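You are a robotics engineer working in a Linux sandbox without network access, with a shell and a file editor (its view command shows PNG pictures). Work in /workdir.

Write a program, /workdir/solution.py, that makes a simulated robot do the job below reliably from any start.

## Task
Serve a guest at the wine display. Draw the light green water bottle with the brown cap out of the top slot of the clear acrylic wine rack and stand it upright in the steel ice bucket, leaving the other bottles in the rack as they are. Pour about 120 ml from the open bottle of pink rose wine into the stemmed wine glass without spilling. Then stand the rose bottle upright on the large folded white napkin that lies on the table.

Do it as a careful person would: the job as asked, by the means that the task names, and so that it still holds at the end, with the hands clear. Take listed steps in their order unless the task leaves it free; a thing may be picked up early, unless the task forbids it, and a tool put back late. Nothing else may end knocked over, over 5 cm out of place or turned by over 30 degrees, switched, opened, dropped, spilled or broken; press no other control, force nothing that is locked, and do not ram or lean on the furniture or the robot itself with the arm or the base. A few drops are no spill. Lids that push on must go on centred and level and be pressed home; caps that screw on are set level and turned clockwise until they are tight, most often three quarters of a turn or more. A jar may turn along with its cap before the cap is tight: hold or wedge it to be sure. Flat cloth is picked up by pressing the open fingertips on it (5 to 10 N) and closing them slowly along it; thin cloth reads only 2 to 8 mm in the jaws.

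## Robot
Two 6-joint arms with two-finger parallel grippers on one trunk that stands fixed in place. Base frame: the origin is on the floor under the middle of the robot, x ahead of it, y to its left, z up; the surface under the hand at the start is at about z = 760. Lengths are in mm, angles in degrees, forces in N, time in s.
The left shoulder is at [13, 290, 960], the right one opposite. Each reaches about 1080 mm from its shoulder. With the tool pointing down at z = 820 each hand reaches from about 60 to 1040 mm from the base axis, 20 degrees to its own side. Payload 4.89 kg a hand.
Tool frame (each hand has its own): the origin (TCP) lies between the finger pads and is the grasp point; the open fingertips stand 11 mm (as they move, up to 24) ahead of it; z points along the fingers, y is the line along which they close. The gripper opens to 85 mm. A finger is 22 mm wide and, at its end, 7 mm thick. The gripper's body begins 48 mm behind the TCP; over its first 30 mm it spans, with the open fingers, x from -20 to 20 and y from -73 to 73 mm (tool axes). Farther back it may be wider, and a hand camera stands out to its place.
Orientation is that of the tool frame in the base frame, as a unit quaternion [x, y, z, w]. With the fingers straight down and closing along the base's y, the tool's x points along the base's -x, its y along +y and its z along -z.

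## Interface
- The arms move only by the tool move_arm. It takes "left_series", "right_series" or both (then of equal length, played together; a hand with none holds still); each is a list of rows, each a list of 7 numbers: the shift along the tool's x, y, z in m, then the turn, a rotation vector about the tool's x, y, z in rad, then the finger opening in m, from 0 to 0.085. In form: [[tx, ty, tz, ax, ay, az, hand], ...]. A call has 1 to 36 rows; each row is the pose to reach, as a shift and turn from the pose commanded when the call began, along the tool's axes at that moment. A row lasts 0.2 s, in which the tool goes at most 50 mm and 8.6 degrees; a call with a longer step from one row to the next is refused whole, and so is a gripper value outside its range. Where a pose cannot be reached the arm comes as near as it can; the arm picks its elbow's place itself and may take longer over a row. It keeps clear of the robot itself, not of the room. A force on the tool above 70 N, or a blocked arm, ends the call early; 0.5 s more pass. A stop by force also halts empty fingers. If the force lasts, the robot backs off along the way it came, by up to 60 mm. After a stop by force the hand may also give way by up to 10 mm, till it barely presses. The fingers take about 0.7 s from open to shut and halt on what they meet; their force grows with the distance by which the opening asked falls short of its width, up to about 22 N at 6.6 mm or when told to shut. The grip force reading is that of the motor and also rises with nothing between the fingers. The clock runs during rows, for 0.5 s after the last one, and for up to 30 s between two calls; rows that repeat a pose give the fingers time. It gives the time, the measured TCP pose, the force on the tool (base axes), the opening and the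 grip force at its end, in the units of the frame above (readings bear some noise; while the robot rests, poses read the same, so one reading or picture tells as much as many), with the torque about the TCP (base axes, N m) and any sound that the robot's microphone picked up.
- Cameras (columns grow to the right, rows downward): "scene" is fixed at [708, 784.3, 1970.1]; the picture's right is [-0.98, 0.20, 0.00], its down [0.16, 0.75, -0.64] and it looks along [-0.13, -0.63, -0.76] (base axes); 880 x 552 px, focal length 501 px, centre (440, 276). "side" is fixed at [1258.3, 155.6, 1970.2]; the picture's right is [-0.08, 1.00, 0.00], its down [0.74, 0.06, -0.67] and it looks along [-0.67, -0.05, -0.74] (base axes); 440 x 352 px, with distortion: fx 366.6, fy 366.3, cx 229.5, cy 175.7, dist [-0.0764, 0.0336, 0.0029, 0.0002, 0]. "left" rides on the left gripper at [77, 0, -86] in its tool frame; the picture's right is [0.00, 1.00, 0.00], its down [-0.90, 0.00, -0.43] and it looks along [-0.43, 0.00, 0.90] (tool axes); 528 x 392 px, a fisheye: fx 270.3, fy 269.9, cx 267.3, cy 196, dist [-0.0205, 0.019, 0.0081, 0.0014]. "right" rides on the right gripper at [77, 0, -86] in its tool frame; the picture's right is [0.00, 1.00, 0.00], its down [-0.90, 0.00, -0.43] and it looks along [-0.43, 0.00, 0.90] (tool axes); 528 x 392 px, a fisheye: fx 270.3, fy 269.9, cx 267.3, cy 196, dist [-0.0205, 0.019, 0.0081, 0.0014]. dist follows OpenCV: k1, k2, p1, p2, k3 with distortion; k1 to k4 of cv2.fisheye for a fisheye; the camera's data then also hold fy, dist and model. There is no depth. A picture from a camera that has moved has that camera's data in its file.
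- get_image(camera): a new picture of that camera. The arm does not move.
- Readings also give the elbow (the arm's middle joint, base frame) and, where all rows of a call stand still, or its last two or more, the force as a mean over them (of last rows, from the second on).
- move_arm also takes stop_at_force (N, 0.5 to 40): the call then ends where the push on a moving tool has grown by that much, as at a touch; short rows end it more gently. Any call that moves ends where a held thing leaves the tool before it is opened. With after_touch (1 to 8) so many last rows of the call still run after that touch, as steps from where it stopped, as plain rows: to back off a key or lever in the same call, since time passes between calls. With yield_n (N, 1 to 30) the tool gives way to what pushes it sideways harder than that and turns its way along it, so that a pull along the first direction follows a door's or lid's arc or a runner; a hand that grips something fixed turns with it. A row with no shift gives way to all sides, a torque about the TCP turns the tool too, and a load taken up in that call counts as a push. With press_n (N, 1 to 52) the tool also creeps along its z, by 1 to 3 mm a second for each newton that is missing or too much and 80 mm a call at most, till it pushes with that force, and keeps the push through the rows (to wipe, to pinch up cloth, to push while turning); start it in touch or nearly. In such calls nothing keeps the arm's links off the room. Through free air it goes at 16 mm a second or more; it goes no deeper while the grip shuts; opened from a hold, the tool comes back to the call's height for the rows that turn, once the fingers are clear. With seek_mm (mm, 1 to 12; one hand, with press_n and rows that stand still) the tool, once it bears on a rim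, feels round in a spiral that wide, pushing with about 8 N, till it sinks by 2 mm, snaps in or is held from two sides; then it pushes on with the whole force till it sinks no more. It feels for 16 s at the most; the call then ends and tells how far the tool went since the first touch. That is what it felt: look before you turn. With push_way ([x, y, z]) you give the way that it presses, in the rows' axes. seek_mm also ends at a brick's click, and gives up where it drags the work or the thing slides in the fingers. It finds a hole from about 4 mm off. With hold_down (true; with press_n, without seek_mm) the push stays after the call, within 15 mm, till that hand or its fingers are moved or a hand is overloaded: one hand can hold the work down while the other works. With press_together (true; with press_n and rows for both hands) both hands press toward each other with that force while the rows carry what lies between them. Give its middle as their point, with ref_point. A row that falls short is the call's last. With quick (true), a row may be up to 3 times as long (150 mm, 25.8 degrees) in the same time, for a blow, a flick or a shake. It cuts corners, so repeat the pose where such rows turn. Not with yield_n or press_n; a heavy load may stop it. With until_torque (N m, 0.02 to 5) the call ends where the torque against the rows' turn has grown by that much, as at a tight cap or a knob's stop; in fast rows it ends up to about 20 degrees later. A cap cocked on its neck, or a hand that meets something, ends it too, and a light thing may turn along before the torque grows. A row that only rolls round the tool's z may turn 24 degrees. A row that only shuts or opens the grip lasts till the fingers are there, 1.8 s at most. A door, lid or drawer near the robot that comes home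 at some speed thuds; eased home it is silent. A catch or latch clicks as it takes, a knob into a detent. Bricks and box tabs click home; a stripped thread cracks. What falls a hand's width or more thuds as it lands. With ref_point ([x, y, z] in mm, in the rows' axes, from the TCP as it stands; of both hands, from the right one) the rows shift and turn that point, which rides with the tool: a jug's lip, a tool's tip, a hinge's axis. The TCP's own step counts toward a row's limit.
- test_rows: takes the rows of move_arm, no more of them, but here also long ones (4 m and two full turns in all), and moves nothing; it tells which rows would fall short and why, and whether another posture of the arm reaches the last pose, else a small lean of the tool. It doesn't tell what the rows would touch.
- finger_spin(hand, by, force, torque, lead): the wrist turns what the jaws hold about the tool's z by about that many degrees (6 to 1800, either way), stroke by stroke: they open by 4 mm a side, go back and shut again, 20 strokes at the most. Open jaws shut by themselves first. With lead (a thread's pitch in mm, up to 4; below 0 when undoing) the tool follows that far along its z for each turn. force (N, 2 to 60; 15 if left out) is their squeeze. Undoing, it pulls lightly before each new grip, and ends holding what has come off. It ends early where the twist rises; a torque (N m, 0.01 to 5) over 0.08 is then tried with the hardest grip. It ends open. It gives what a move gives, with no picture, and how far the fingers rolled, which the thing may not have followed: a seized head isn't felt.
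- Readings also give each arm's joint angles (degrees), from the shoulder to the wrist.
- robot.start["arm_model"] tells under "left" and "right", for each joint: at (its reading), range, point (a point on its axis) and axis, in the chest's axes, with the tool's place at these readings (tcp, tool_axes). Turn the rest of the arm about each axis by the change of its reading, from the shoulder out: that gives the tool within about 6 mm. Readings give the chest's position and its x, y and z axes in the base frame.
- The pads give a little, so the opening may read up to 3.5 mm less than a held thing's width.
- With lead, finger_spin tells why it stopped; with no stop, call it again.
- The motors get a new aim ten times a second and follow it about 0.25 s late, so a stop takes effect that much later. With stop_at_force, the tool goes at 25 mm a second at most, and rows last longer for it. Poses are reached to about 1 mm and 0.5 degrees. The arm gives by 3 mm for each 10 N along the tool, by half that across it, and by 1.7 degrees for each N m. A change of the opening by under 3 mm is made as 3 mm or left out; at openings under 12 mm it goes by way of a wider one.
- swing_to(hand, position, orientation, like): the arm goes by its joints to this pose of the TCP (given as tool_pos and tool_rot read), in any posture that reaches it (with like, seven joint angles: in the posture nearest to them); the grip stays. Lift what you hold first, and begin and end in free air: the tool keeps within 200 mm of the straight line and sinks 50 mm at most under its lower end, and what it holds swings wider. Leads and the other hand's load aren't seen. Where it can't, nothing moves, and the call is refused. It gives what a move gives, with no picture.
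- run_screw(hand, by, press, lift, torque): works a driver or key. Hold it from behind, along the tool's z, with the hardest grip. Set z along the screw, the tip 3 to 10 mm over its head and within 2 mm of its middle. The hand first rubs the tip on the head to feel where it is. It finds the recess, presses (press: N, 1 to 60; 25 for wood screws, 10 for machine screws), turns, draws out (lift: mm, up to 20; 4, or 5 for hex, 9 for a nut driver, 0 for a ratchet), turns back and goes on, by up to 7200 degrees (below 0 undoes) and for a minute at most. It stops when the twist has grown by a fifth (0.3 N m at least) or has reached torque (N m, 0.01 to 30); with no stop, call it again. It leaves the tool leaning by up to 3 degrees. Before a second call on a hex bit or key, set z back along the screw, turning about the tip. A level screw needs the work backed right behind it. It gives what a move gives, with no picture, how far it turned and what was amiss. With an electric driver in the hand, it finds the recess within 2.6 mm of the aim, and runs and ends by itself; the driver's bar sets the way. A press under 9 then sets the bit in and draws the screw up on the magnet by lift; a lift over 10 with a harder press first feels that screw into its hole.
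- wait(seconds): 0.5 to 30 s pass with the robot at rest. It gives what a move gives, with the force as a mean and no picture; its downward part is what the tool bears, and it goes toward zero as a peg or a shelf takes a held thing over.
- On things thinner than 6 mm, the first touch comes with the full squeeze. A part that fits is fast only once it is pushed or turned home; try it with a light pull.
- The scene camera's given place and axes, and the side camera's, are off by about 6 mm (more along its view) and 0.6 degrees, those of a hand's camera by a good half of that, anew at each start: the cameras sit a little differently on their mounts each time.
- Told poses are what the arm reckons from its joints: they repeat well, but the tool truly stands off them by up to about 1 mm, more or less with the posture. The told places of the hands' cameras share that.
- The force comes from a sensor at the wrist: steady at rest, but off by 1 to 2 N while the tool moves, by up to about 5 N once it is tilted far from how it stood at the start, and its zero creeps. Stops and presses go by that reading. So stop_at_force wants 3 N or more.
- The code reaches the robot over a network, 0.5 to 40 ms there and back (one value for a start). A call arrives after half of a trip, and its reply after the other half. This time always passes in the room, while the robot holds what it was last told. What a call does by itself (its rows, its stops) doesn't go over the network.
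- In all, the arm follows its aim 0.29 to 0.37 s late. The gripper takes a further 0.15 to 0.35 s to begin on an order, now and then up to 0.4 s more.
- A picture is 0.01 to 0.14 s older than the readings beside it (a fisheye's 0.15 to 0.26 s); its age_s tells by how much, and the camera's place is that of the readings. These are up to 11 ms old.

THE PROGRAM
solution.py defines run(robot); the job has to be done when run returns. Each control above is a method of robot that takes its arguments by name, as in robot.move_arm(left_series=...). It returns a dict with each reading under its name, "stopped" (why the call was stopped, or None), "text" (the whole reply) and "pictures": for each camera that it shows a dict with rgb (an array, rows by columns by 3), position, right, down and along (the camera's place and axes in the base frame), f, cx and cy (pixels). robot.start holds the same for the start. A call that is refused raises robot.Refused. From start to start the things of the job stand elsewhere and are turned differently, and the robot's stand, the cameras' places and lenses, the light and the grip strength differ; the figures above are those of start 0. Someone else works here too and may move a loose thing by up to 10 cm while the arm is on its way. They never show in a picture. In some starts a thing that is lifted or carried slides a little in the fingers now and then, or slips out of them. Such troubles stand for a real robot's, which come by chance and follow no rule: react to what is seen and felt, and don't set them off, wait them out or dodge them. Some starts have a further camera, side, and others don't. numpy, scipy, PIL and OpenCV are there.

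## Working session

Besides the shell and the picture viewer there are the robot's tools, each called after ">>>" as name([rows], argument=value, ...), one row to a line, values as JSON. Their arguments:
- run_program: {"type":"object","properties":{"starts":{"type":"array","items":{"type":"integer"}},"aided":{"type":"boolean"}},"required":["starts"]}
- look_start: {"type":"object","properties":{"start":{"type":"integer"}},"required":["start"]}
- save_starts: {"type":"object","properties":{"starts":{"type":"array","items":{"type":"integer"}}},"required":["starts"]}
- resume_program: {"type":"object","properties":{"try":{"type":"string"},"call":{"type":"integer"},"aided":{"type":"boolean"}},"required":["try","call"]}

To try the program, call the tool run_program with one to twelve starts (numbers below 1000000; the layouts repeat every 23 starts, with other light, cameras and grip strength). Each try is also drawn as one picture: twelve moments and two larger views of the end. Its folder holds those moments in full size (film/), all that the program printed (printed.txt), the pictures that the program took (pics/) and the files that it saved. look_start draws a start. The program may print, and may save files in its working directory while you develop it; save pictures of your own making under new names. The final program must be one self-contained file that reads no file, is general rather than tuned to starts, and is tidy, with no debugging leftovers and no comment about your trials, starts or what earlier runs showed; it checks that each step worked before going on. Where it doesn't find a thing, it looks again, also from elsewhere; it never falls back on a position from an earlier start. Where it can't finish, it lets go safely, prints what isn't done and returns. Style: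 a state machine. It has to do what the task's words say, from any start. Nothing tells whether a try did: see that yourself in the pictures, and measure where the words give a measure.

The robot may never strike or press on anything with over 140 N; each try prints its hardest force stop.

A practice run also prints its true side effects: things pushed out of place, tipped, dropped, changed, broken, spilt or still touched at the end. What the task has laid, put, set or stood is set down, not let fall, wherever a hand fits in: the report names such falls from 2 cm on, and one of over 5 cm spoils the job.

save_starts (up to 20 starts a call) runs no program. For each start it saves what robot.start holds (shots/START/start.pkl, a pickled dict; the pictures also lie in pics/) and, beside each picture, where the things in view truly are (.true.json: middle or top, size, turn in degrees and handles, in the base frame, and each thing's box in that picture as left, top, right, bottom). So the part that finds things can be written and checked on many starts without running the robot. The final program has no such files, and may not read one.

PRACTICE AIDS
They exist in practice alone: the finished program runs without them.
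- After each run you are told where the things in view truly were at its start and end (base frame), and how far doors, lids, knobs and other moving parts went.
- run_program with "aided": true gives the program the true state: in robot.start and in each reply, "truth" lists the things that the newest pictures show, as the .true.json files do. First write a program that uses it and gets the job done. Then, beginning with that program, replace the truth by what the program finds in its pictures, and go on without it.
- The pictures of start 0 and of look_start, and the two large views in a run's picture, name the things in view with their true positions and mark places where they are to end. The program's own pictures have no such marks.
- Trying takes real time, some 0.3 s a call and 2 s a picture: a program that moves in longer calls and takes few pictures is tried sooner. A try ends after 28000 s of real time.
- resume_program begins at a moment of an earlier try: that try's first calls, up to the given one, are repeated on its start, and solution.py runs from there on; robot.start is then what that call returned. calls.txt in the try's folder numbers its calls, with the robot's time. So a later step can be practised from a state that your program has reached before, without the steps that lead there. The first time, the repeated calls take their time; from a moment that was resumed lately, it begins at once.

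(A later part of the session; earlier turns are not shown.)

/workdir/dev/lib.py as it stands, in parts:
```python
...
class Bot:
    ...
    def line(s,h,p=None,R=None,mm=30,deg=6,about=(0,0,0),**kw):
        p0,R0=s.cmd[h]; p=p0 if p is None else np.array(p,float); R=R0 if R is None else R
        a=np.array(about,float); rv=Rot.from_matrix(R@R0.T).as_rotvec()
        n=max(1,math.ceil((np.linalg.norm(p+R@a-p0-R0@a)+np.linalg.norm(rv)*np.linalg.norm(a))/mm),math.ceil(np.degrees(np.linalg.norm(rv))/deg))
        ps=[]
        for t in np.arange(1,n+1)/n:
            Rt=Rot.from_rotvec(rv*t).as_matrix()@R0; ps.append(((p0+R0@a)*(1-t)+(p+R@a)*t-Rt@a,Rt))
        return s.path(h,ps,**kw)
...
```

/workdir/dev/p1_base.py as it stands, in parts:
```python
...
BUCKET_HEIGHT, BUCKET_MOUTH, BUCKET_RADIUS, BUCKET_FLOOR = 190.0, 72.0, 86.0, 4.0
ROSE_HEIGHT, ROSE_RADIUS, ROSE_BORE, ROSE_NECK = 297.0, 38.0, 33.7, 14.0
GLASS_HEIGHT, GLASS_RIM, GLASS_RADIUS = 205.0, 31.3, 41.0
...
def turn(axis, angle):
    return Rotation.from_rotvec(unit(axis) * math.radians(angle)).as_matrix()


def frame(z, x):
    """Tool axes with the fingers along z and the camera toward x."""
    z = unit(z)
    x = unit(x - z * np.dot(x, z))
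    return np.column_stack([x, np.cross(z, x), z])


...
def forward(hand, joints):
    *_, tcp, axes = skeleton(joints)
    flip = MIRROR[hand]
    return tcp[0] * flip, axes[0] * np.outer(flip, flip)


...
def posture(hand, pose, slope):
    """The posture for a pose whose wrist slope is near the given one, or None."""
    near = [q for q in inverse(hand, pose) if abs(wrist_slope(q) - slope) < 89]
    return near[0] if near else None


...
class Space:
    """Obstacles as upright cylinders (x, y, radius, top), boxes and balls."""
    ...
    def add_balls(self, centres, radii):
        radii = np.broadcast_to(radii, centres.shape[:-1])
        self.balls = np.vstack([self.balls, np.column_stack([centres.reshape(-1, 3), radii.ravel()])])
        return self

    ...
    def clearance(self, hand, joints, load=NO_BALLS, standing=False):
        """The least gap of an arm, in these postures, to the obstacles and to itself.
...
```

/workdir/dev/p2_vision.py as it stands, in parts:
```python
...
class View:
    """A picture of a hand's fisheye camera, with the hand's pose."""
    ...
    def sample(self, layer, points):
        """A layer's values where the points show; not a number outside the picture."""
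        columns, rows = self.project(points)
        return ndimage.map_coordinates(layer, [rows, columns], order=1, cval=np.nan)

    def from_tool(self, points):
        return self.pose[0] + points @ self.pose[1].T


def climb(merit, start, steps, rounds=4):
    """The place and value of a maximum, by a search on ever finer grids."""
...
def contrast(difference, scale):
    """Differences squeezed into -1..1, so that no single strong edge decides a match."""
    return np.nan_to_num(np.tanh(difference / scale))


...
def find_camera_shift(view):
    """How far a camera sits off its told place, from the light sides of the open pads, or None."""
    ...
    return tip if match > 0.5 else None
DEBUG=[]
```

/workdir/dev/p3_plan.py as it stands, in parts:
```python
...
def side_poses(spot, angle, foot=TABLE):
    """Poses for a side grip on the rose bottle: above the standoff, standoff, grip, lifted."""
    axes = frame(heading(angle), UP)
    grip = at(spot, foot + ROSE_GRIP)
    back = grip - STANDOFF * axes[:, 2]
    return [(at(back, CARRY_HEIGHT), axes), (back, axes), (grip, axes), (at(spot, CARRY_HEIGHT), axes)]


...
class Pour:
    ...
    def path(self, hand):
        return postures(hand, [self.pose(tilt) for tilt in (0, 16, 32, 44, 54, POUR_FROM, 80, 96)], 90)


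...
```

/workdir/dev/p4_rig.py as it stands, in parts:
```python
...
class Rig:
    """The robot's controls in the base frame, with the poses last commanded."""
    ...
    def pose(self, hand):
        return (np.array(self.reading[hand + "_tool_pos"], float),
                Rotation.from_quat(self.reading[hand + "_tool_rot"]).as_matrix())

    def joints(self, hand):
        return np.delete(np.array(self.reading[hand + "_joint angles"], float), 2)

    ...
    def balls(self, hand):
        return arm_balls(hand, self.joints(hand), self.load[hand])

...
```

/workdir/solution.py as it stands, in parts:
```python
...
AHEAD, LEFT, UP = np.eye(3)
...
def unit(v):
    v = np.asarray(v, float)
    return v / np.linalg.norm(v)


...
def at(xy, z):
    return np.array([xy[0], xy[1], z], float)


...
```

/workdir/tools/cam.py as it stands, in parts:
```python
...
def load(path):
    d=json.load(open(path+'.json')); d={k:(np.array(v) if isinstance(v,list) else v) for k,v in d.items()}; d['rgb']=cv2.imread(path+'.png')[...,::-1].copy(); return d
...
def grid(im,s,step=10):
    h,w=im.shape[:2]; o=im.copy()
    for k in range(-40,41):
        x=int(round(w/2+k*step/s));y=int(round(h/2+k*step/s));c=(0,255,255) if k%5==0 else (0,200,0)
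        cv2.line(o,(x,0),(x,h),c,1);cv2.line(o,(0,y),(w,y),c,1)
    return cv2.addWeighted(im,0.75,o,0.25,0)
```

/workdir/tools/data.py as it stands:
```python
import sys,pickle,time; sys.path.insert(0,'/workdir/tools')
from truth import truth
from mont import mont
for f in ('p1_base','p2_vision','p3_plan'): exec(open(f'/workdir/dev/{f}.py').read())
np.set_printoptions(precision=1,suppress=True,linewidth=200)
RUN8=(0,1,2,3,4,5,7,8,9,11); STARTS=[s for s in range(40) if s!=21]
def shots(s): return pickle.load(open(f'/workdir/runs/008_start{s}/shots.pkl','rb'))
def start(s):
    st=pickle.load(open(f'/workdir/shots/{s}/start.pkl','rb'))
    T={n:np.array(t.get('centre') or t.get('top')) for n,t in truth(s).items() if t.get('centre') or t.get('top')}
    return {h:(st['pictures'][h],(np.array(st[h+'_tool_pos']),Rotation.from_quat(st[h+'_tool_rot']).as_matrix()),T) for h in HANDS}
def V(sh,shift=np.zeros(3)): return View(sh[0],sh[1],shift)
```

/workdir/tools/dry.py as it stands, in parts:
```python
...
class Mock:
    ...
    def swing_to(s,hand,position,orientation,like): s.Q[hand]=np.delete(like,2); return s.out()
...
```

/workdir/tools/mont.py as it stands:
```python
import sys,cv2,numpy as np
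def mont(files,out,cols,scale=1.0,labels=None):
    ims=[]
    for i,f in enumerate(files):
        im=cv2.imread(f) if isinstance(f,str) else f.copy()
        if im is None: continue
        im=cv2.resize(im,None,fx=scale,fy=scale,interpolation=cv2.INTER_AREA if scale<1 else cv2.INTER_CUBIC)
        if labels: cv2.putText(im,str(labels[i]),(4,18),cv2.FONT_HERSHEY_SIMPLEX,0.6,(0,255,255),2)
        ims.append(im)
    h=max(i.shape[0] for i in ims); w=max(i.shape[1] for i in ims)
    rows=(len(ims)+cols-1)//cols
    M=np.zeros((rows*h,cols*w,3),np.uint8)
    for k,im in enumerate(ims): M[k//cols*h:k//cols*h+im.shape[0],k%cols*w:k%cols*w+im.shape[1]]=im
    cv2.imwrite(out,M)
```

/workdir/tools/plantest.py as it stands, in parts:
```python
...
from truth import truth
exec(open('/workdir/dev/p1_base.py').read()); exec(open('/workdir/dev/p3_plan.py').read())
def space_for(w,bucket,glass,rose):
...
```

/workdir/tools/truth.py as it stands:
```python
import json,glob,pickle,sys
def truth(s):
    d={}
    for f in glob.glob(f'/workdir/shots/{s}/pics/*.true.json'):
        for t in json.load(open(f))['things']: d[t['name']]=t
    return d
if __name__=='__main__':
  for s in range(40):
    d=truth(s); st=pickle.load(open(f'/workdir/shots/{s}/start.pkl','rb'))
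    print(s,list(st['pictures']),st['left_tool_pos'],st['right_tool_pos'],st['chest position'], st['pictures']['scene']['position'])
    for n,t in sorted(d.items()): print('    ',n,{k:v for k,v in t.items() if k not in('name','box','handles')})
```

View /workdir/v/a.png

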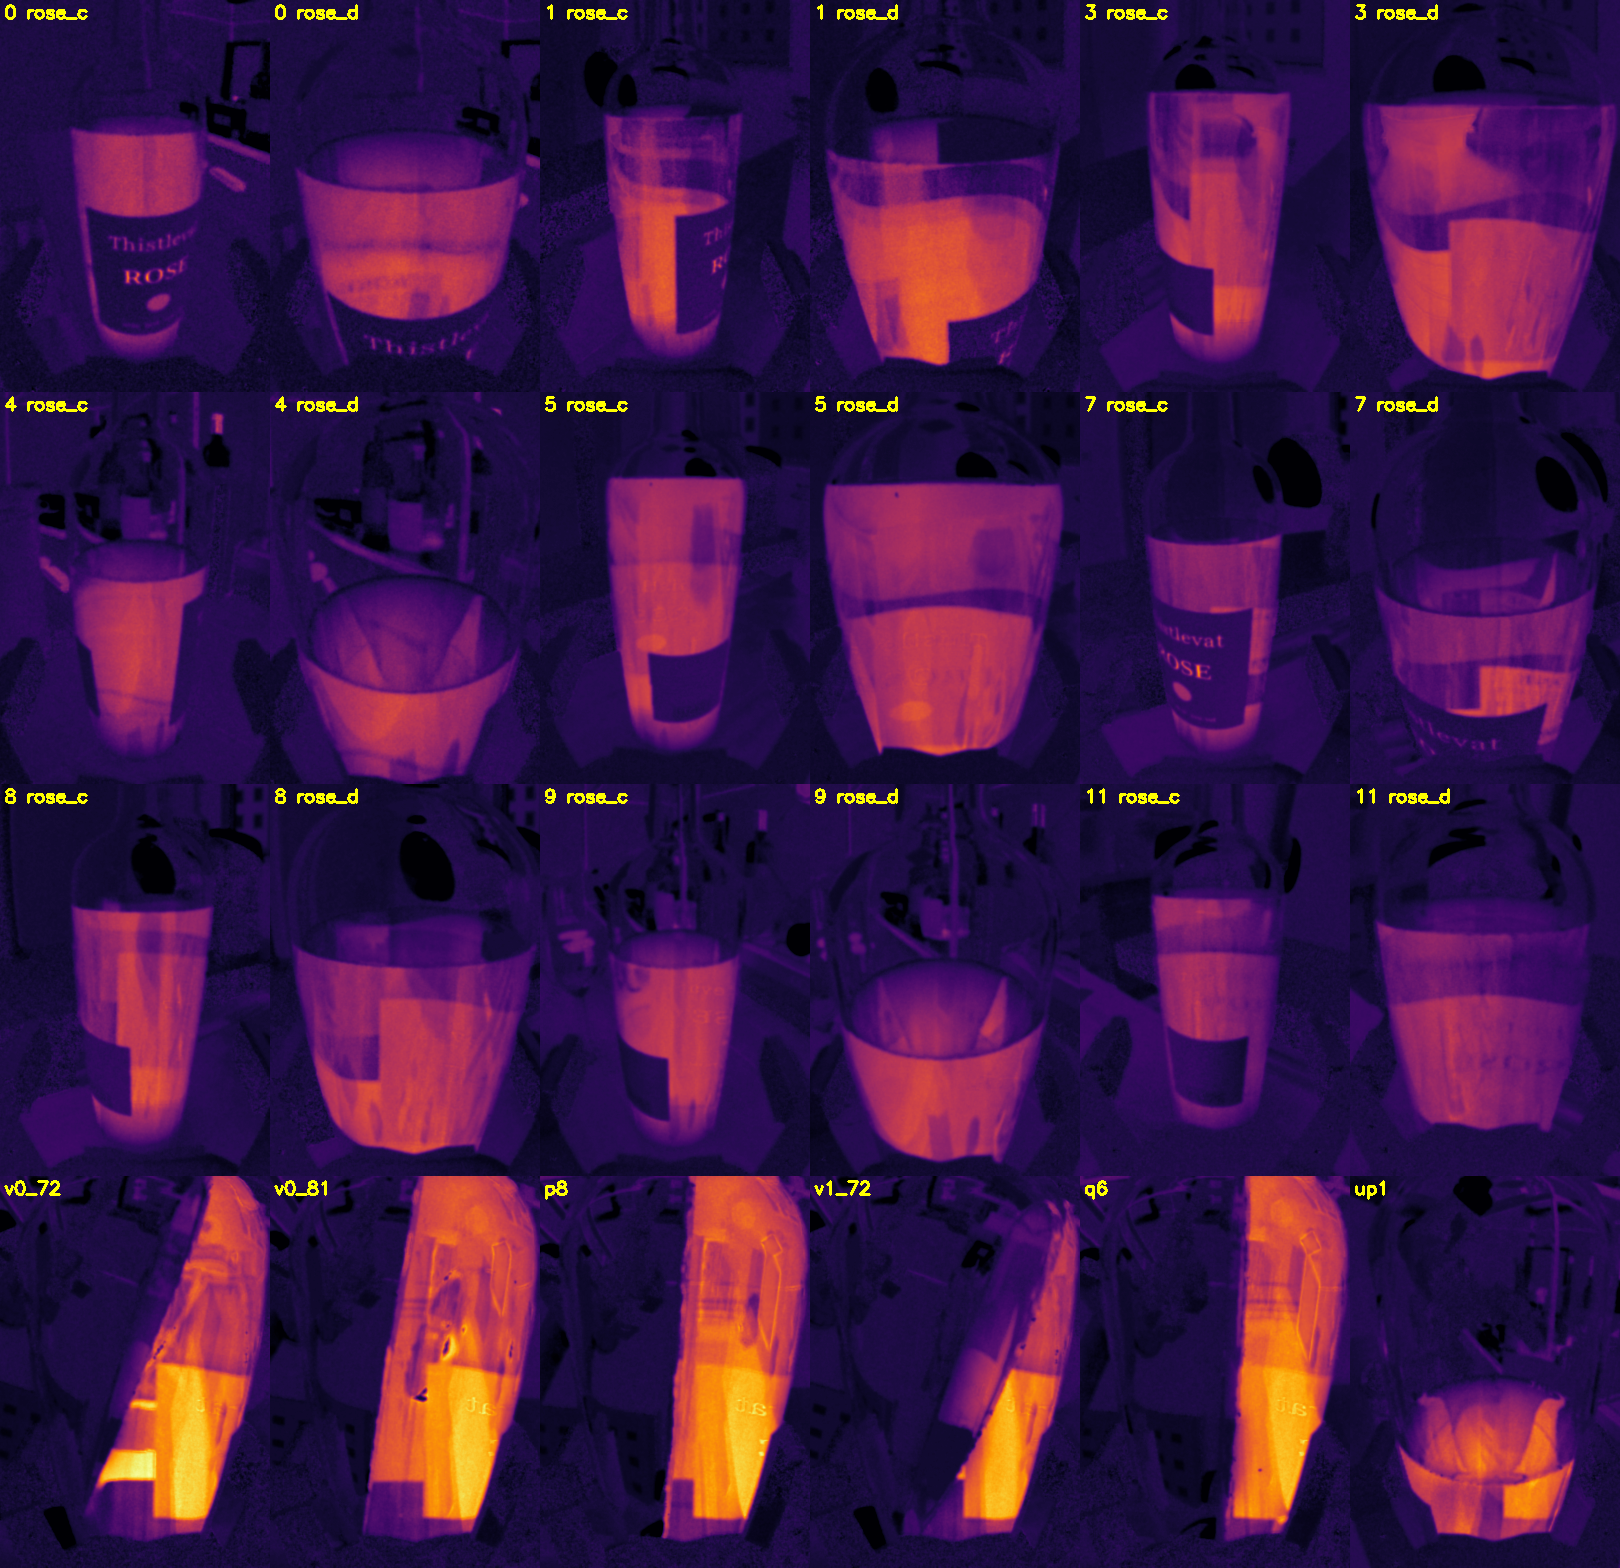

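```bash
cd /workdir && python3 - <<'EOF'
exec(open('/workdir/tools/data.py').read())
import cam
ims=[]
for s,k in ((3,'rose_b'),(5,'rose_b'),(3,'rose_c'),(7,'rose_c'),(5,'rose_c')):
    d=shots(s); cs=find_camera_shift(V(d['survey_right'])); T=d['rose_c'][2]['rose wine bottle']; v=V(d[k],cs)
    side=unit(np.cross(UP,v.place-at(T,0))); g=grid(np.arange(310,150,-0.25),np.arange(-40,40,0.25))
    P=at(T,760)+g[...,:1]*UP+g[...,1:]*side
    im=np.nan_to_num(np.dstack([v.sample(v.picture['rgb'][...,j].astype(np.float32),P) for j in (2,1,0)])).astype(np.uint8).copy()
    ims.append(cam.grid(im,0.25))
mont(ims,'v/a.png',5,1.0)
EOF
cat runs/007_start15/solution.py | tail -50; cat runs/007_start15/printed.txt | head -50
```

```text
        p0,R0=s.cmd[h]; p=p0 if p is None else np.array(p,float); R=R0 if R is None else R
        a=np.array(about,float); rv=Rot.from_matrix(R@R0.T).as_rotvec()
        n=max(1,math.ceil((np.linalg.norm(p+R@a-p0-R0@a)+np.linalg.norm(rv)*np.linalg.norm(a))/mm),math.ceil(np.degrees(np.linalg.norm(rv))/deg))
        ps=[]
        for t in np.arange(1,n+1)/n:
            Rt=Rot.from_rotvec(rv*t).as_matrix()@R0; ps.append(((p0+R0@a)*(1-t)+(p+R@a)*t-Rt@a,Rt))
        return s.path(h,ps,**kw)
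    def hand(s,h,w,n=2):
        s.grip[h]=w; return s.path(h,[s.cmd[h]]*n)
    def swing(s,h,p,R,sg=None):
        sol=ik(h,np.array(p,float),R)
        if sg: sol=[q for q in sol if q[4]*sg>0]
        q=min(sol,key=lambda q:np.abs(q-s.q(h)).sum())
        r=s.take(s.r.swing_to(hand=h,position=[float(x) for x in p],orientation=Rot.from_matrix(R).as_quat().tolist(),like=np.insert(q,2,0).tolist()))
        s.cmd[h]=(np.array(p,float),R); return r
    def wait(s,t): return s.take(s.r.wait(seconds=t))
    def pic(s,c):
        r=s.take(s.r.get_image(camera=c)); return r['pictures'][c]
def run(robot):
    b=Bot(robot); b.grip['right']=0
    g=np.array([534,-106,862.])
    h='right'; up=np.array([0,0,1.])
    def yaw(a): return np.array([math.cos(math.radians(a)),math.sin(math.radians(a)),0])
    z=yaw(70); R0=frame(z,up); d=np.cross(z,up)
    lip=np.array([187,0,0])+R0.T@d*14
    def pose(t,dz,back=10):
        Rt=rot(z,t)@R0
        return np.array([g[0],g[1],965+dz])-back*d-Rt@lip,Rt
    b.cmd[h]=pose(82,22)
    def P(c,name):
        p=b.pic(c); pickle.dump((p,b.last),open(name+'.pkl','wb'))
    def upright(name):
        b.line(h,*pose(60,25),about=lip,mm=20,deg=4); b.line(h,*pose(50,80,30),about=lip,mm=20,deg=4)
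        b.line(h,*pose(0,250,100),about=lip,mm=20,deg=4); P(h,name+'_0'); b.wait(3); P(h,name)
        b.line(h,*pose(50,80,30),about=lip,mm=20,deg=4); b.line(h,*pose(60,25),about=lip,mm=20,deg=4)
    P(h,'t82'); upright('up0')
    for t in (66,72,78,81):
        b.line(h,*pose(t,22),about=lip,deg=2); P(h,f'v0_{t}_0'); b.wait(2); P(h,f'v0_{t}')
    b.line(h,*pose(86.5,22),about=lip,deg=1)
    for k in range(8): P(h,f'p{k}'); b.wait(1.5); b.show(h,f'p{k}')
    P(h,'p8')
    for t in (81,72):
        b.line(h,*pose(t,22),about=lip,deg=3); b.wait(2); P(h,f'v1_{t}')
    upright('up1'); P('left','g1')
    b.line(h,*pose(88.5,22),about=lip,deg=2)
    for k in range(6): P(h,f'q{k}'); b.wait(1.5)
    P(h,'q6')
    for t in (81,72):
        b.line(h,*pose(t,22),about=lip,deg=3); b.wait(2); P(h,f'v2_{t}')
    upright('up2'); P('left','g2')
p0 right t 125.9 p [348.7 -38.7 989.3] dp [ 0.29 -0.25 -0.26] dr [-0.04 -0.03 -0.12] F [-0.3, 0.3, -9.6] T [-0.04, -0.01, -0.11] w 75.6 40.3 q [  5.  -6. 144.  48. -26.  86.]
p1 right t 127.9 p [348.7 -38.7 989.3] dp [ 0.29 -0.25 -0.26] dr [-0.04 -0.03 -0.12] F [-0.3, 0.4, -9.4] T [-0.04, -0.02, -0.11] w 75.6 40.6 q [  5.  -6. 144.  48. -26.  86.]
p2 right t 130.0 p [348.7 -38.7 989.3] dp [ 0.29 -0.25 -0.26] dr [-0.04 -0.03 -0.12] F [-0.6, 0.4, -9.5] T [-0.01, -0.03, -0.15] w 75.6 40.5 q [  5.  -6. 144.  48. -26.  86.]
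p3 right t 132.0 p [348.7 -38.7 989.3] dp [ 0.29 -0.25 -0.26] dr [-0.04 -0.03 -0.12] F [-0.6, 0.3, -9.2] T [-0.05, -0.02, -0.15] w 75.6 40.7 q [  5.  -6. 144.  48. -26.  86.]
p4 right t 134.0 p [348.7 -38.7 989.3] dp [ 0.29 -0.25 -0.26] dr [-0.04 -0.03 -0.12] F [-0.4, 0.2, -9.3] T [-0.03, -0.03, -0.12] w 75.6 40.5 q [  5.  -6. 144.  48. -26.  86.]
p5 right t 136.0 p [348.7 -38.7 989.3] dp [ 0.29 -0.25 -0.26] dr [-0.04 -0.03 -0.12] F [-0.5, 0.1, -9.2] T [-0.04, -0.02, -0.12] w 75.6 41.0 q [  5.  -6. 144.  48. -26.  86.]
p6 right t 138.1 p [348.7 -38.7 989.3] dp [ 0.29 -0.25 -0.26] dr [-0.04 -0.03 -0.12] F [-0.5, 0.3, -9.2] T [-0.03, -0.02, -0.14] w 75.6 41.2 q [  5.  -6. 144.  48. -26.  86.]
p7 right t 140.1 p [348.7 -38.7 989.3] dp [ 0.29 -0.25 -0.26] dr [-0.04 -0.03 -0.12] F [-0.5, 0.3, -9.1] T [-0.03, -0.02, -0.13] w 75.6 40.7 q [  5.  -6. 144.  48. -26.  86.]
```

View /workdir/v/a.png

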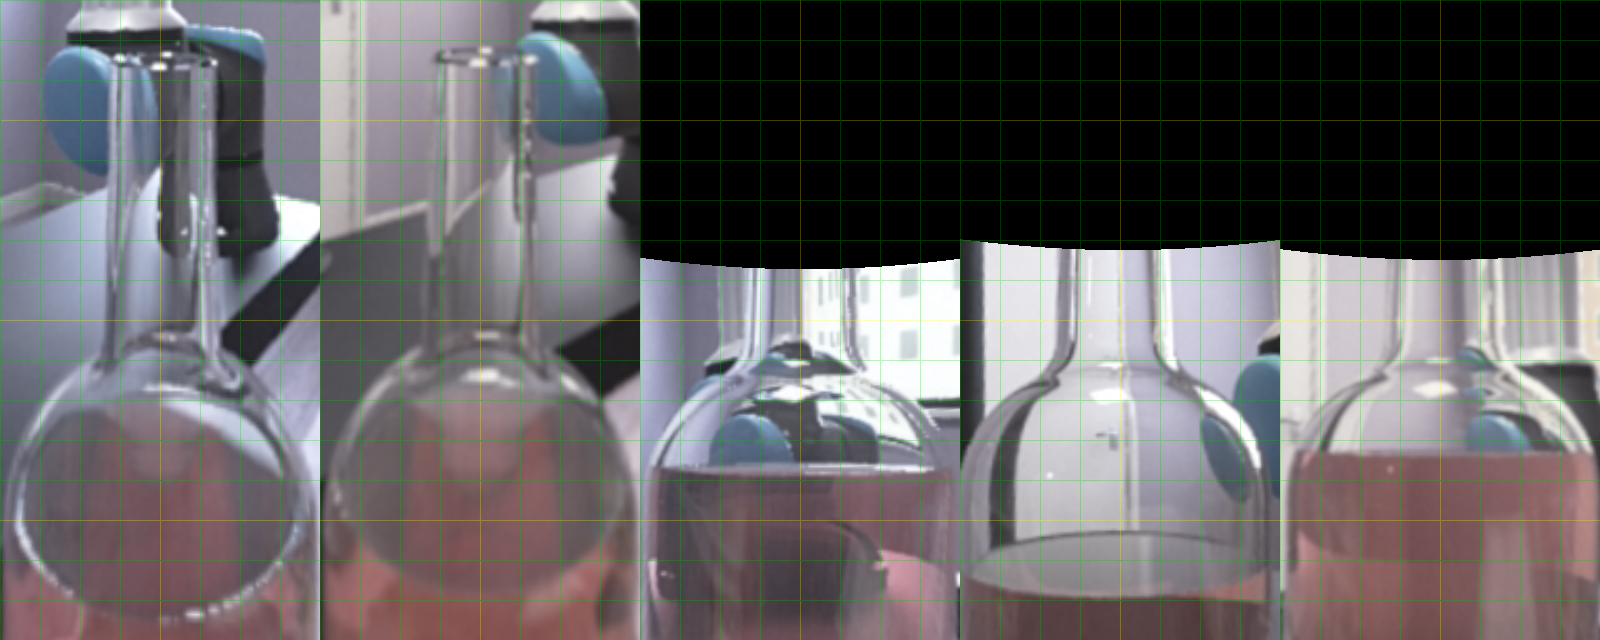

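```bash
cd /workdir && python3 - <<'EOF'
s=open('dev/p2_vision.py').read()
s=s.replace("DEBUG=[]\n",'''

# ---------------------------------------------------------------- the wine in the rose bottle

STATIONS = np.arange(8.0, ROSE_HEIGHT, 1.0)
BORES = np.interp(STATIONS, (187, 200, 208, 214, 220, 228), (ROSE_BORE, 32.0, 26.5, 19.0, 12.0, ROSE_MOUTH))


def wine_volume(level, tilt=0.0):
    """The volume under a surface that lies so high above the middle of the tilted bottle's foot."""
    sine, cosine = max(1e-3, math.sin(math.radians(tilt))), math.cos(math.radians(tilt))
    depth = np.clip((level - STATIONS * cosine) / (BORES * sine), -1, 1)
    return float(np.sum(BORES ** 2 * (np.arccos(-depth) + depth * np.sqrt(1 - depth ** 2)))) / 1000


def brim_tilt(volume):
    """The tilt at which so much wine reaches the lip."""
    def excess(tilt):
        lip = ROSE_HEIGHT * math.cos(math.radians(tilt)) - ROSE_MOUTH * math.sin(math.radians(tilt))
        return wine_volume(lip, tilt) - volume
    return optimize.brentq(excess, 30, 110)


def find_wine(view, foot):
    """The foot of the upright rose bottle and its wine's level, seen from the side, or None."""
    ahead = unit((foot - view.place) * (1, 1, 0))
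    aside = np.cross(UP, ahead)

    def outline(shifts):
        feet = foot + shifts[:, :1] * ahead + shifts[:, 1:] * aside
        away = (feet - view.place) * (1, 1, 0)
        far = np.linalg.norm(away, axis=1, keepdims=True)
        total = 0
        for side in (1, -1):
            out = side * np.cross(UP, away / far) * np.sqrt(1 - (WINE_RADIUS / far) ** 2) - away * WINE_RADIUS / far ** 2
            inner, outer = (view.sample(view.red, (feet + out * (WINE_RADIUS + d))[:, None] + np.outer(heights, UP))
                            for d in (-1.8, 1.8))
            total = total + contrast(inner - outer, 0.25).mean(1) / 2
        return total

    def surface(foot):
        arc = np.array([turn(UP, angle) @ -ahead for angle in range(-44, 45, 2)]) * WINE_RADIUS
        levels = np.arange(70, 215, 0.25)
        below, above = (view.sample(view.red, foot + arc + (levels + d)[:, None, None] * UP) for d in (-1.0, 1.0))
        match = contrast(below - above, 0.15).mean(1)
        return levels[np.argmax(match)], match.max()

    heights = np.arange(40, 200, 4.0)
    seeds = grid(np.arange(-16, 17, 2.0), np.arange(-16, 17, 1.0)).reshape(-1, 2)
    shift = seeds[np.argmax(outline(seeds))]
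    heights = surface(foot + shift[0] * ahead + shift[1] * aside)[0] - np.arange(3, 40, 1.5)
    shift, sides = climb(outline, shift, (1.5, 0.7), 3)
    foot = foot + shift[0] * ahead + shift[1] * aside
    level, top = surface(foot)
    DEBUG.append(('wine',sides,top,foot,level))
    return (foot, level) if sides > 0.25 and top > 0.3 else None


def read_tilted_wine(view, foot):
    """The volume in the tilted bottle by its line on the near wall, or None. The foot is in the tool frame."""
    up = view.pose[1].T @ UP
    stations = np.arange(133.0, 183.0, 1.0)
    levels = stations.mean() * up[0] + np.arange(-28, 32, 0.1)

    def redness(rise):
        aside = np.clip((levels[:, None] + rise - stations * up[0]) / up[1], -WINE_RADIUS, WINE_RADIUS)
        wall = np.stack([stations + 0 * aside, aside, -np.sqrt(WINE_RADIUS ** 2 - aside ** 2)], -1)
        return view.sample(view.red, view.from_tool(foot + wall))

    match = ndimage.gaussian_filter1d(contrast(redness(-0.7) - redness(0.7), 0.25).mean(1), 2)
    DEBUG.append(('tilt',match.max(),levels[np.argmax(match)],math.degrees(math.acos(up[0]))))
    return wine_volume(levels[np.argmax(match)], math.degrees(math.acos(up[0]))) if match.max() > 0.2 else None
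DEBUG=[]
''')
open('dev/p2_vision.py','w').write(s)
s=open('dev/p1_base.py').read()
s=s.replace("ROSE_HEIGHT, ROSE_RADIUS, ROSE_BORE, ROSE_NECK = 297.0, 38.0, 33.7, 14.0","ROSE_HEIGHT, ROSE_RADIUS, ROSE_BORE, ROSE_NECK, ROSE_MOUTH = 296.0, 38.0, 34.3, 14.0, 10.5\nWINE_RADIUS = 35.7          # as it looks through the bottle's wall")
open('dev/p1_base.py','w').write(s)
EOF
python3 - <<'EOF'
exec(open('/workdir/tools/data.py').read())
for s in RUN8:
    d=shots(s)
    if 'rose_c' not in d: continue
    cs=find_camera_shift(V(d['survey_right'])); T=at(d['rose_c'][2]['rose wine bottle'],760); o=[]
    for k in ('rose_c','rose_d'):
        v=V(d[k],cs); find_wine(v,T+[3,-4,0]); _,a,b,f,l=DEBUG[-1]; o+=[(v.pose[1].T@(f-T))[1:],l,'%.2f %.2f'%(a,b),round(wine_volume(l)),'|']
    print(s,*o,round(brim_tilt(wine_volume(l)),1))
cs=find_camera_shift(V(start(15)['right'])); print(cs)
def L(n):
    p,r=pickle.load(open(f'runs/007_start15/{n}.pkl','rb')); return View(p,(np.array(r['right_tool_pos']),Rotation.from_quat(r['right_tool_rot']).as_matrix()),cs),r
for n in ('up0','up1','up2'):
    v,r=L(n); find_wine(v,v.from_tool(np.array([-110.,0,0]))); _,a,b,f,l=DEBUG[-1]; ft=v.pose[1].T@(f-v.pose[0]); print(n,ft,l,round(a,2),round(b,2),round(wine_volume(l)),round(brim_tilt(wine_volume(l)),1),r['right_force'])
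    if n=='up0': F=ft
for n in 'v0_66_0 v0_66 v0_72_0 v0_72 v0_78_0 v0_78 v0_81_0 v0_81 t82 p0 p1 p2 p3 p4 p5 p6 p7 p8 v1_81 v1_72 q0 q1 q2 q3 q4 q5 q6 v2_81 v2_72'.split():
    v,r=L(n); x=read_tilted_wine(v,F); print(n,r['clock'],x and round(x),np.round(DEBUG[-1][1:],2).tolist(),x and round(DEBUG[-1][3]-brim_tilt(x),1))
EOF
```

```text
0 [-0.6 -7.2] 179.0 0.38 0.78 634 | [-0.3 -5. ] 180.5 0.52 0.80 639 | 80.3
1 [ 0.  -8.7] 187.25 0.48 0.42 665 | [-0.6 -4. ] 187.0 0.60 0.56 663 | 79.3
3 [ 0.1 -7. ] 194.5 0.49 0.75 690 | [-0.  -2.7] 195.75 0.51 0.67 694 | 77.7
4 [-4.8 15.8] 144.5 0.25 0.43 506 | [1.  3.2] 147.75 0.30 0.63 517 | 83.6
5 [ 1.1 -6.3] 197.5 0.61 0.89 700 | [ 0.7 -4.6] 198.75 0.56 0.90 703 | 77.1
7 [-1.2 -7.9] 173.25 0.47 0.83 614 | [-1.  -5.4] 175.0 0.45 0.68 619 | 81.0
8 [ 0.  -6.6] 177.25 0.57 0.87 628 | [-0.3 -4.6] 178.5 0.54 0.68 632 | 80.5
9 [ 1.  -8.4] 164.5 0.39 0.67 580 | [ 1.3 -3.4] 165.0 0.52 0.83 582 | 82.0
11 [ 1.  -9.9] 186.0 0.35 0.58 660 | [-0.1 -4.3] 187.25 0.39 0.57 665 | 79.2
[ 0.3 -1.5 -1.9]
up0 [-110.     0.2   -4.5] 159.75 0.81 0.93 562 82.5 [-0.2, 0.4, -10.7]
up1 [-110.     0.7   -0.5] 124.0 0.59 0.6 431 85.5 [-0.8, 0.3, -8.9]
up2 [-110.    -1.8   18. ] 126.0 0.2 0.34 438 85.4 [-0.6, 0.4, -8.0]
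v0_66_0 108.3 546 [0.46, 64.57, 65.76] -17.1
v0_66 110.9 549 [0.53, 64.87, 65.76] -17.1
v0_72_0 112.1 550 [0.72, 50.78, 71.84] -11.0
v0_72 114.7 548 [0.71, 50.58, 71.84] -11.0
v0_78_0 115.9 558 [0.58, 37.63, 77.97] -4.7
v0_78 118.5 560 [0.76, 37.81, 77.97] -4.6
v0_81_0 119.5 560 [0.8, 31.67, 80.84] -1.7
v0_81 122.0 559 [0.77, 31.57, 80.84] -1.7
t82 89.6 558 [0.79, 28.69, 82.12] -0.5
p0 123.9 561 [0.69, 19.24, 86.46] 3.9
p1 125.9 506 [0.73, 15.54, 86.46] 2.6
p2 127.9 481 [0.81, 13.94, 86.46] 2.0
p3 130.0 465 [0.81, 12.84, 86.46] 1.7
p4 132.0 462 [0.8, 12.64, 86.46] 1.6
p5 134.0 449 [0.85, 11.84, 86.46] 1.3
p6 136.0 445 [0.83, 11.54, 86.46] 1.2
p7 138.1 443 [0.83, 11.44, 86.46] 1.2
p8 140.1 445 [0.8, 11.54, 86.46] 1.2
v1_81 143.7 440 [0.72, 21.88, 81.17] -4.2
v1_72 147.4 437 [0.6, 39.14, 72.05] -13.3
q0 167.9 439 [0.8, 7.08, 88.33] 3.0
q1 169.9 399 [0.82, 4.48, 88.33] 2.1
q2 171.9 371 [0.79, 2.68, 88.33] 1.5
q3 174.0 361 [0.81, 2.08, 88.33] 1.3
q4 176.0 352 [0.79, 1.48, 88.33] 1.1
q5 178.1 346 [0.82, 1.08, 88.33] 1.0
q6 180.1 344 [0.77, 0.98, 88.33] 0.9
v2_81 183.9 340 [0.75, 14.93, 80.93] -6.6
v2_72 187.6 336 [0.46, 30.02, 72.21] -15.4
```

```bash
cd /workdir && tail -8 runs/008_start2/calls.txt; tail -12 runs/008_start2/printed.txt; ls runs/008_start2 runs/008_start2/film; python3 -c "
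import sys; sys.path.insert(0,'tools')
from truth import truth
for n,t in truth(2).items(): print(n,t.get('centre') or t.get('top'))"
```

```text
16 18.6 s move_arm
17 18.6 s get_image
18 20.1 s move_arm
19 22.1 s swing_to
20 24.1 s swing_to
21 26.0 s swing_to
22 28.0 s swing_to
23 30.0 s swing_to
    ~~~~~~~~~~^^^^^^^^^^^^^^
  File "solution.py", line 455, in swing
    self.reading = self.robot.swing_to(hand=hand, position=place.tolist(), like=np.insert(joints, 2, 0).tolist(),
                   ~~~~~~~~~~~~~~~~~~~^^^^^^^^^^^^^^^^^^^^^^^^^^^^^^^^^^^^^^^^^^^^^^^^^^^^^^^^^^^^^^^^^^^^^^^^^^^
                                       orientation=Rotation.from_matrix(axes).as_quat().tolist())
                                       ^^^^^^^^^^^^^^^^^^^^^^^^^^^^^^^^^^^^^^^^^^^^^^^^^^^^^^^^^^
           ~~~~~~~~~~~~^^
Refused: it found no way there; nothing moved
runs/008_start2:
calls.txt
film
film.png
pics
printed.txt
shots.pkl
solution.py

runs/008_start2/film:
00_0s.png
01_6s.png
02_6s.png
03_12s.png
04_12s.png
05_17s.png
06_17s.png
07_24s.png
08_24s.png
09_30s.png
10_30s.png
11_30s.png
mineral water bottle [796.0, -3.0, 1203.0]
wine bucket [433.0, 176.0, 764.0]
rose wine bottle [227.0, 72.0, 908.0]
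wine glass [512.0, -57.0, 862.0]
folded napkin [322.0, -143.0, 763.0]
screw cap [662.0, -3.0, 1202.0]
```

View /workdir/runs/008_start2/film.png

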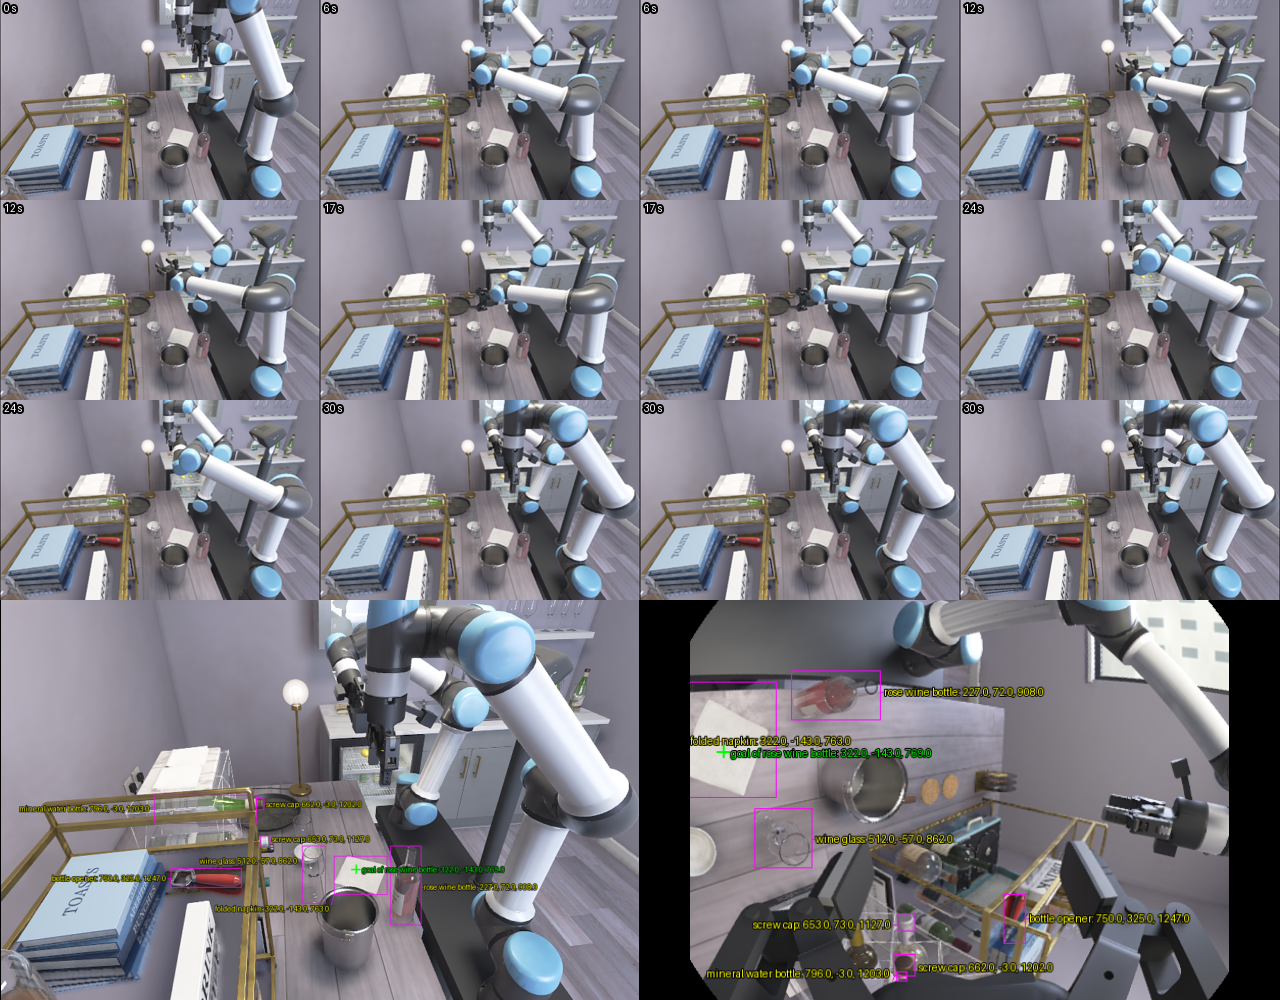

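```bash
cd /workdir && cat > dev/e5.py <<'EOF'

np.set_printoptions(precision=1,suppress=True,linewidth=200)
def run(robot):
    rig=Rig(robot); h='right'
    q0=rig.joints(h); goal=posture(h,side_poses((227,72),45)[0],90); print(q0,goal,rig.pose('left')[0])
    S=Space().add_balls(*rig.balls('left'))
    for t in (1/3,0.25,0.15,0.45,2/3,1):
        q=q0+(goal-q0)*t; p,R=forward(h,q); P,A=rig.pose(h)
        row=[*(A.T@(p-P)/1000).tolist(),*Rotation.from_matrix(A.T@R).as_rotvec().tolist(),0.085]
        print(t,q,p,round(S.clearance(h,q)),robot.test_rows(right_series=[row])['text'][:300])
    for t in (0.15,0.25,1/3,0.45,2/3,1):
        q=q0+(goal-q0)*t; p,R=forward(h,q)
        try:
            rig.reading=robot.swing_to(hand=h,position=p.tolist(),like=np.insert(q,2,0).tolist(),orientation=Rotation.from_matrix(R).as_quat().tolist()); print(t,'ok',rig.joints(h))
        except robot.Refused as e: print(t,e)
EOF
cat dev/p1_base.py dev/p2_vision.py dev/p3_plan.py dev/p4_rig.py dev/e5.py > solution.py
```

```text
(no output)
```

>>> resume_program(try="008_start2", call=23)

```text
start 2: the program ran to its end; ended at 38 s after 12 calls; force stops 0; side effects: none; picture: runs/009_start2/film.png
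truly, at the start (base frame, mm): mineral water bottle middle [796.0, -3.0, 1203.0], turned 90.0 degrees; wine bucket top [433.0, 176.0, 764.0], turned 81.0 degrees; rose wine bottle middle [227.0, 72.0, 908.0], turned 90.0 degrees; wine glass middle [512.0, -57.0, 862.0], turned -25.0 degrees; folded napkin middle [322.0, -143.0, 763.0], turned -28.0 degrees; screw cap middle [662.0, -3.0, 1202.0], turned 90.0 degrees
truly, at the end (base frame, mm): mineral water bottle middle [796.0, -3.0, 1203.0], turned 90.0 degrees; wine bucket top [433.0, 176.0, 764.0], turned 81.0 degrees; rose wine bottle middle [227.0, 72.0, 908.0], turned 90.0 degrees; wine glass middle [512.0, -57.0, 862.0], turned -25.0 degrees; folded napkin middle [322.0, -143.0, 763.0], turned -28.0 degrees; bottle opener middle [750.0, 325.0, 1247.0], turned -15.0 degrees; screw cap middle [662.0, -3.0, 1202.0], turned 90.0 degrees; screw cap middle [653.0, 73.0, 1127.0], turned 90.0 degrees
truly, parts that move: ice bucket handle turns from 93 (shut) to -93 (open) degrees: 93 at the start, 93 to 93 on the way, 93 at the end
[ -4.4 -14.4  73.3  36.9  38.8 -22.1] [  71.4  -19.7  114.8    5.1 -116.4   -0. ] [ 400.1  250.  1419.8]
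0.3333333333333333 [ 20.9 -16.2  87.1  26.3 -12.9 -14.7] [ 266.1   54.3 1464.1] 79 right hand would fall short: row 1 (row 1: the arm can't take that pose from this posture; short by 44.0 mm and 12.0 degrees; another posture of the arm reaches the last pose)
0.25 [ 14.5 -15.7  83.7  29.    0.  -16.6] [ 281.    25.8 1453.2] 79 every row is in reach
0.15 [  7.  -15.2  79.5  32.1  15.5 -18.8] [ 305.4  -20.1 1431.8] 79 every row is in reach
0.45 [ 29.7 -16.8  92.   22.6 -31.  -12.2] [ 252.4   82.7 1463.3] 79 every row is in reach
0.6666666666666666 [ 46.1 -17.9 101.   15.7 -64.6  -7.4] [ 234.4  104.1 1403.7] 78 right hand would fall short: row 1 (row 1: the arm can't take that pose from this posture; short by 128.0 mm and 47.0 degrees; another posture of the arm reaches the last pose)
1 [  71.4  -19.7  114.8    5.1 -116.4    0. ] [ 183.2   28.2 1225. ] 70 right hand would fall short: row 1 (row 1: joint 6 at its end (1 is at the shoulder); short by 6.0 mm and 5.0 degrees; no clear posture reaches the last pose from here; it does with the tool turned by [8.0, -8.0, 11.0] degrees about the base axes)
0.15 ok [  7.  -15.2  79.5  32.   15.5 -18.8]
0.25 ok [ 14.6 -15.8  83.8  29.1  -0.1 -16.4]
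0.3333333333333333 ok [ 20.9 -16.   86.8  25.  -13.  -15.8]
0.45 ok [ 29.5 -16.8  92.   23.1 -30.7 -11.8]
0.6666666666666666 ok [ 46.1 -17.9 101.   15.8 -64.7  -7.2]
1 ok [  71.6  -19.7  115.     5.6 -116.7   -0.1]
```

```bash
cd /workdir && python3 - <<'EOF'
exec(open('/workdir/tools/data.py').read())
import cam
for s in range(23):
    if s!=21: print(s,start(s)['left'][2].get('mineral water bottle'),end='; ')
ims=[]
for s in (0,3,11):
    d=shots(s); v=V(d['park_right']); m=Map((100,-1100),(1100,300),2.7)
    P=np.dstack([m.places,np.full(m.places.shape[:2],760.)])
    im=np.nan_to_num(np.dstack([v.sample(v.picture['rgb'][...,j].astype(np.float32),P) for j in (2,1,0)])).astype(np.uint8).copy()
    for y in range(-1100,300,100): cv2.line(im,(int((y+1100)/2.7),0),(int((y+1100)/2.7),8),(0,255,255),2 if y==0 else 1)
    for x in range(100,1100,100): cv2.line(im,(0,int((x-100)/2.7)),(8,int((x-100)/2.7)),(0,255,255),1)
    ims.append(im)
for s in (0,3,11): ims.append(shots(s)['park_right'][0]['rgb'][...,::-1])
mont(ims,'v/a.png',3,1.0)
EOF
```

```text
0 [ 846.   -3. 1203.]; 1 [ 846.   47. 1203.]; 2 [ 796.   -3. 1203.]; 3 [ 846.   -3. 1203.]; 4 [ 846.  -53. 1203.]; 5 [ 846. -103. 1203.]; 6 [ 896.  -53. 1203.]; 7 [ 846.  -53. 1203.]; 8 [ 846.   -3. 1203.]; 9 [ 846.   -3. 1203.]; 10 [ 896.  -53. 1203.]; 11 [ 846. -203. 1203.]; 12 [ 796.   47. 1203.]; 13 [ 846.   -3. 1203.]; 14 [ 846.   47. 1203.]; 15 [ 796.   -3. 1203.]; 16 [ 846.   -3. 1203.]; 17 [ 846.   -3. 1203.]; 18 [ 846. -103. 1203.]; 19 [ 796.   -3. 1203.]; 20 [ 846.   -3. 1203.]; 22 [ 846.   -3. 1203.]; 
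```

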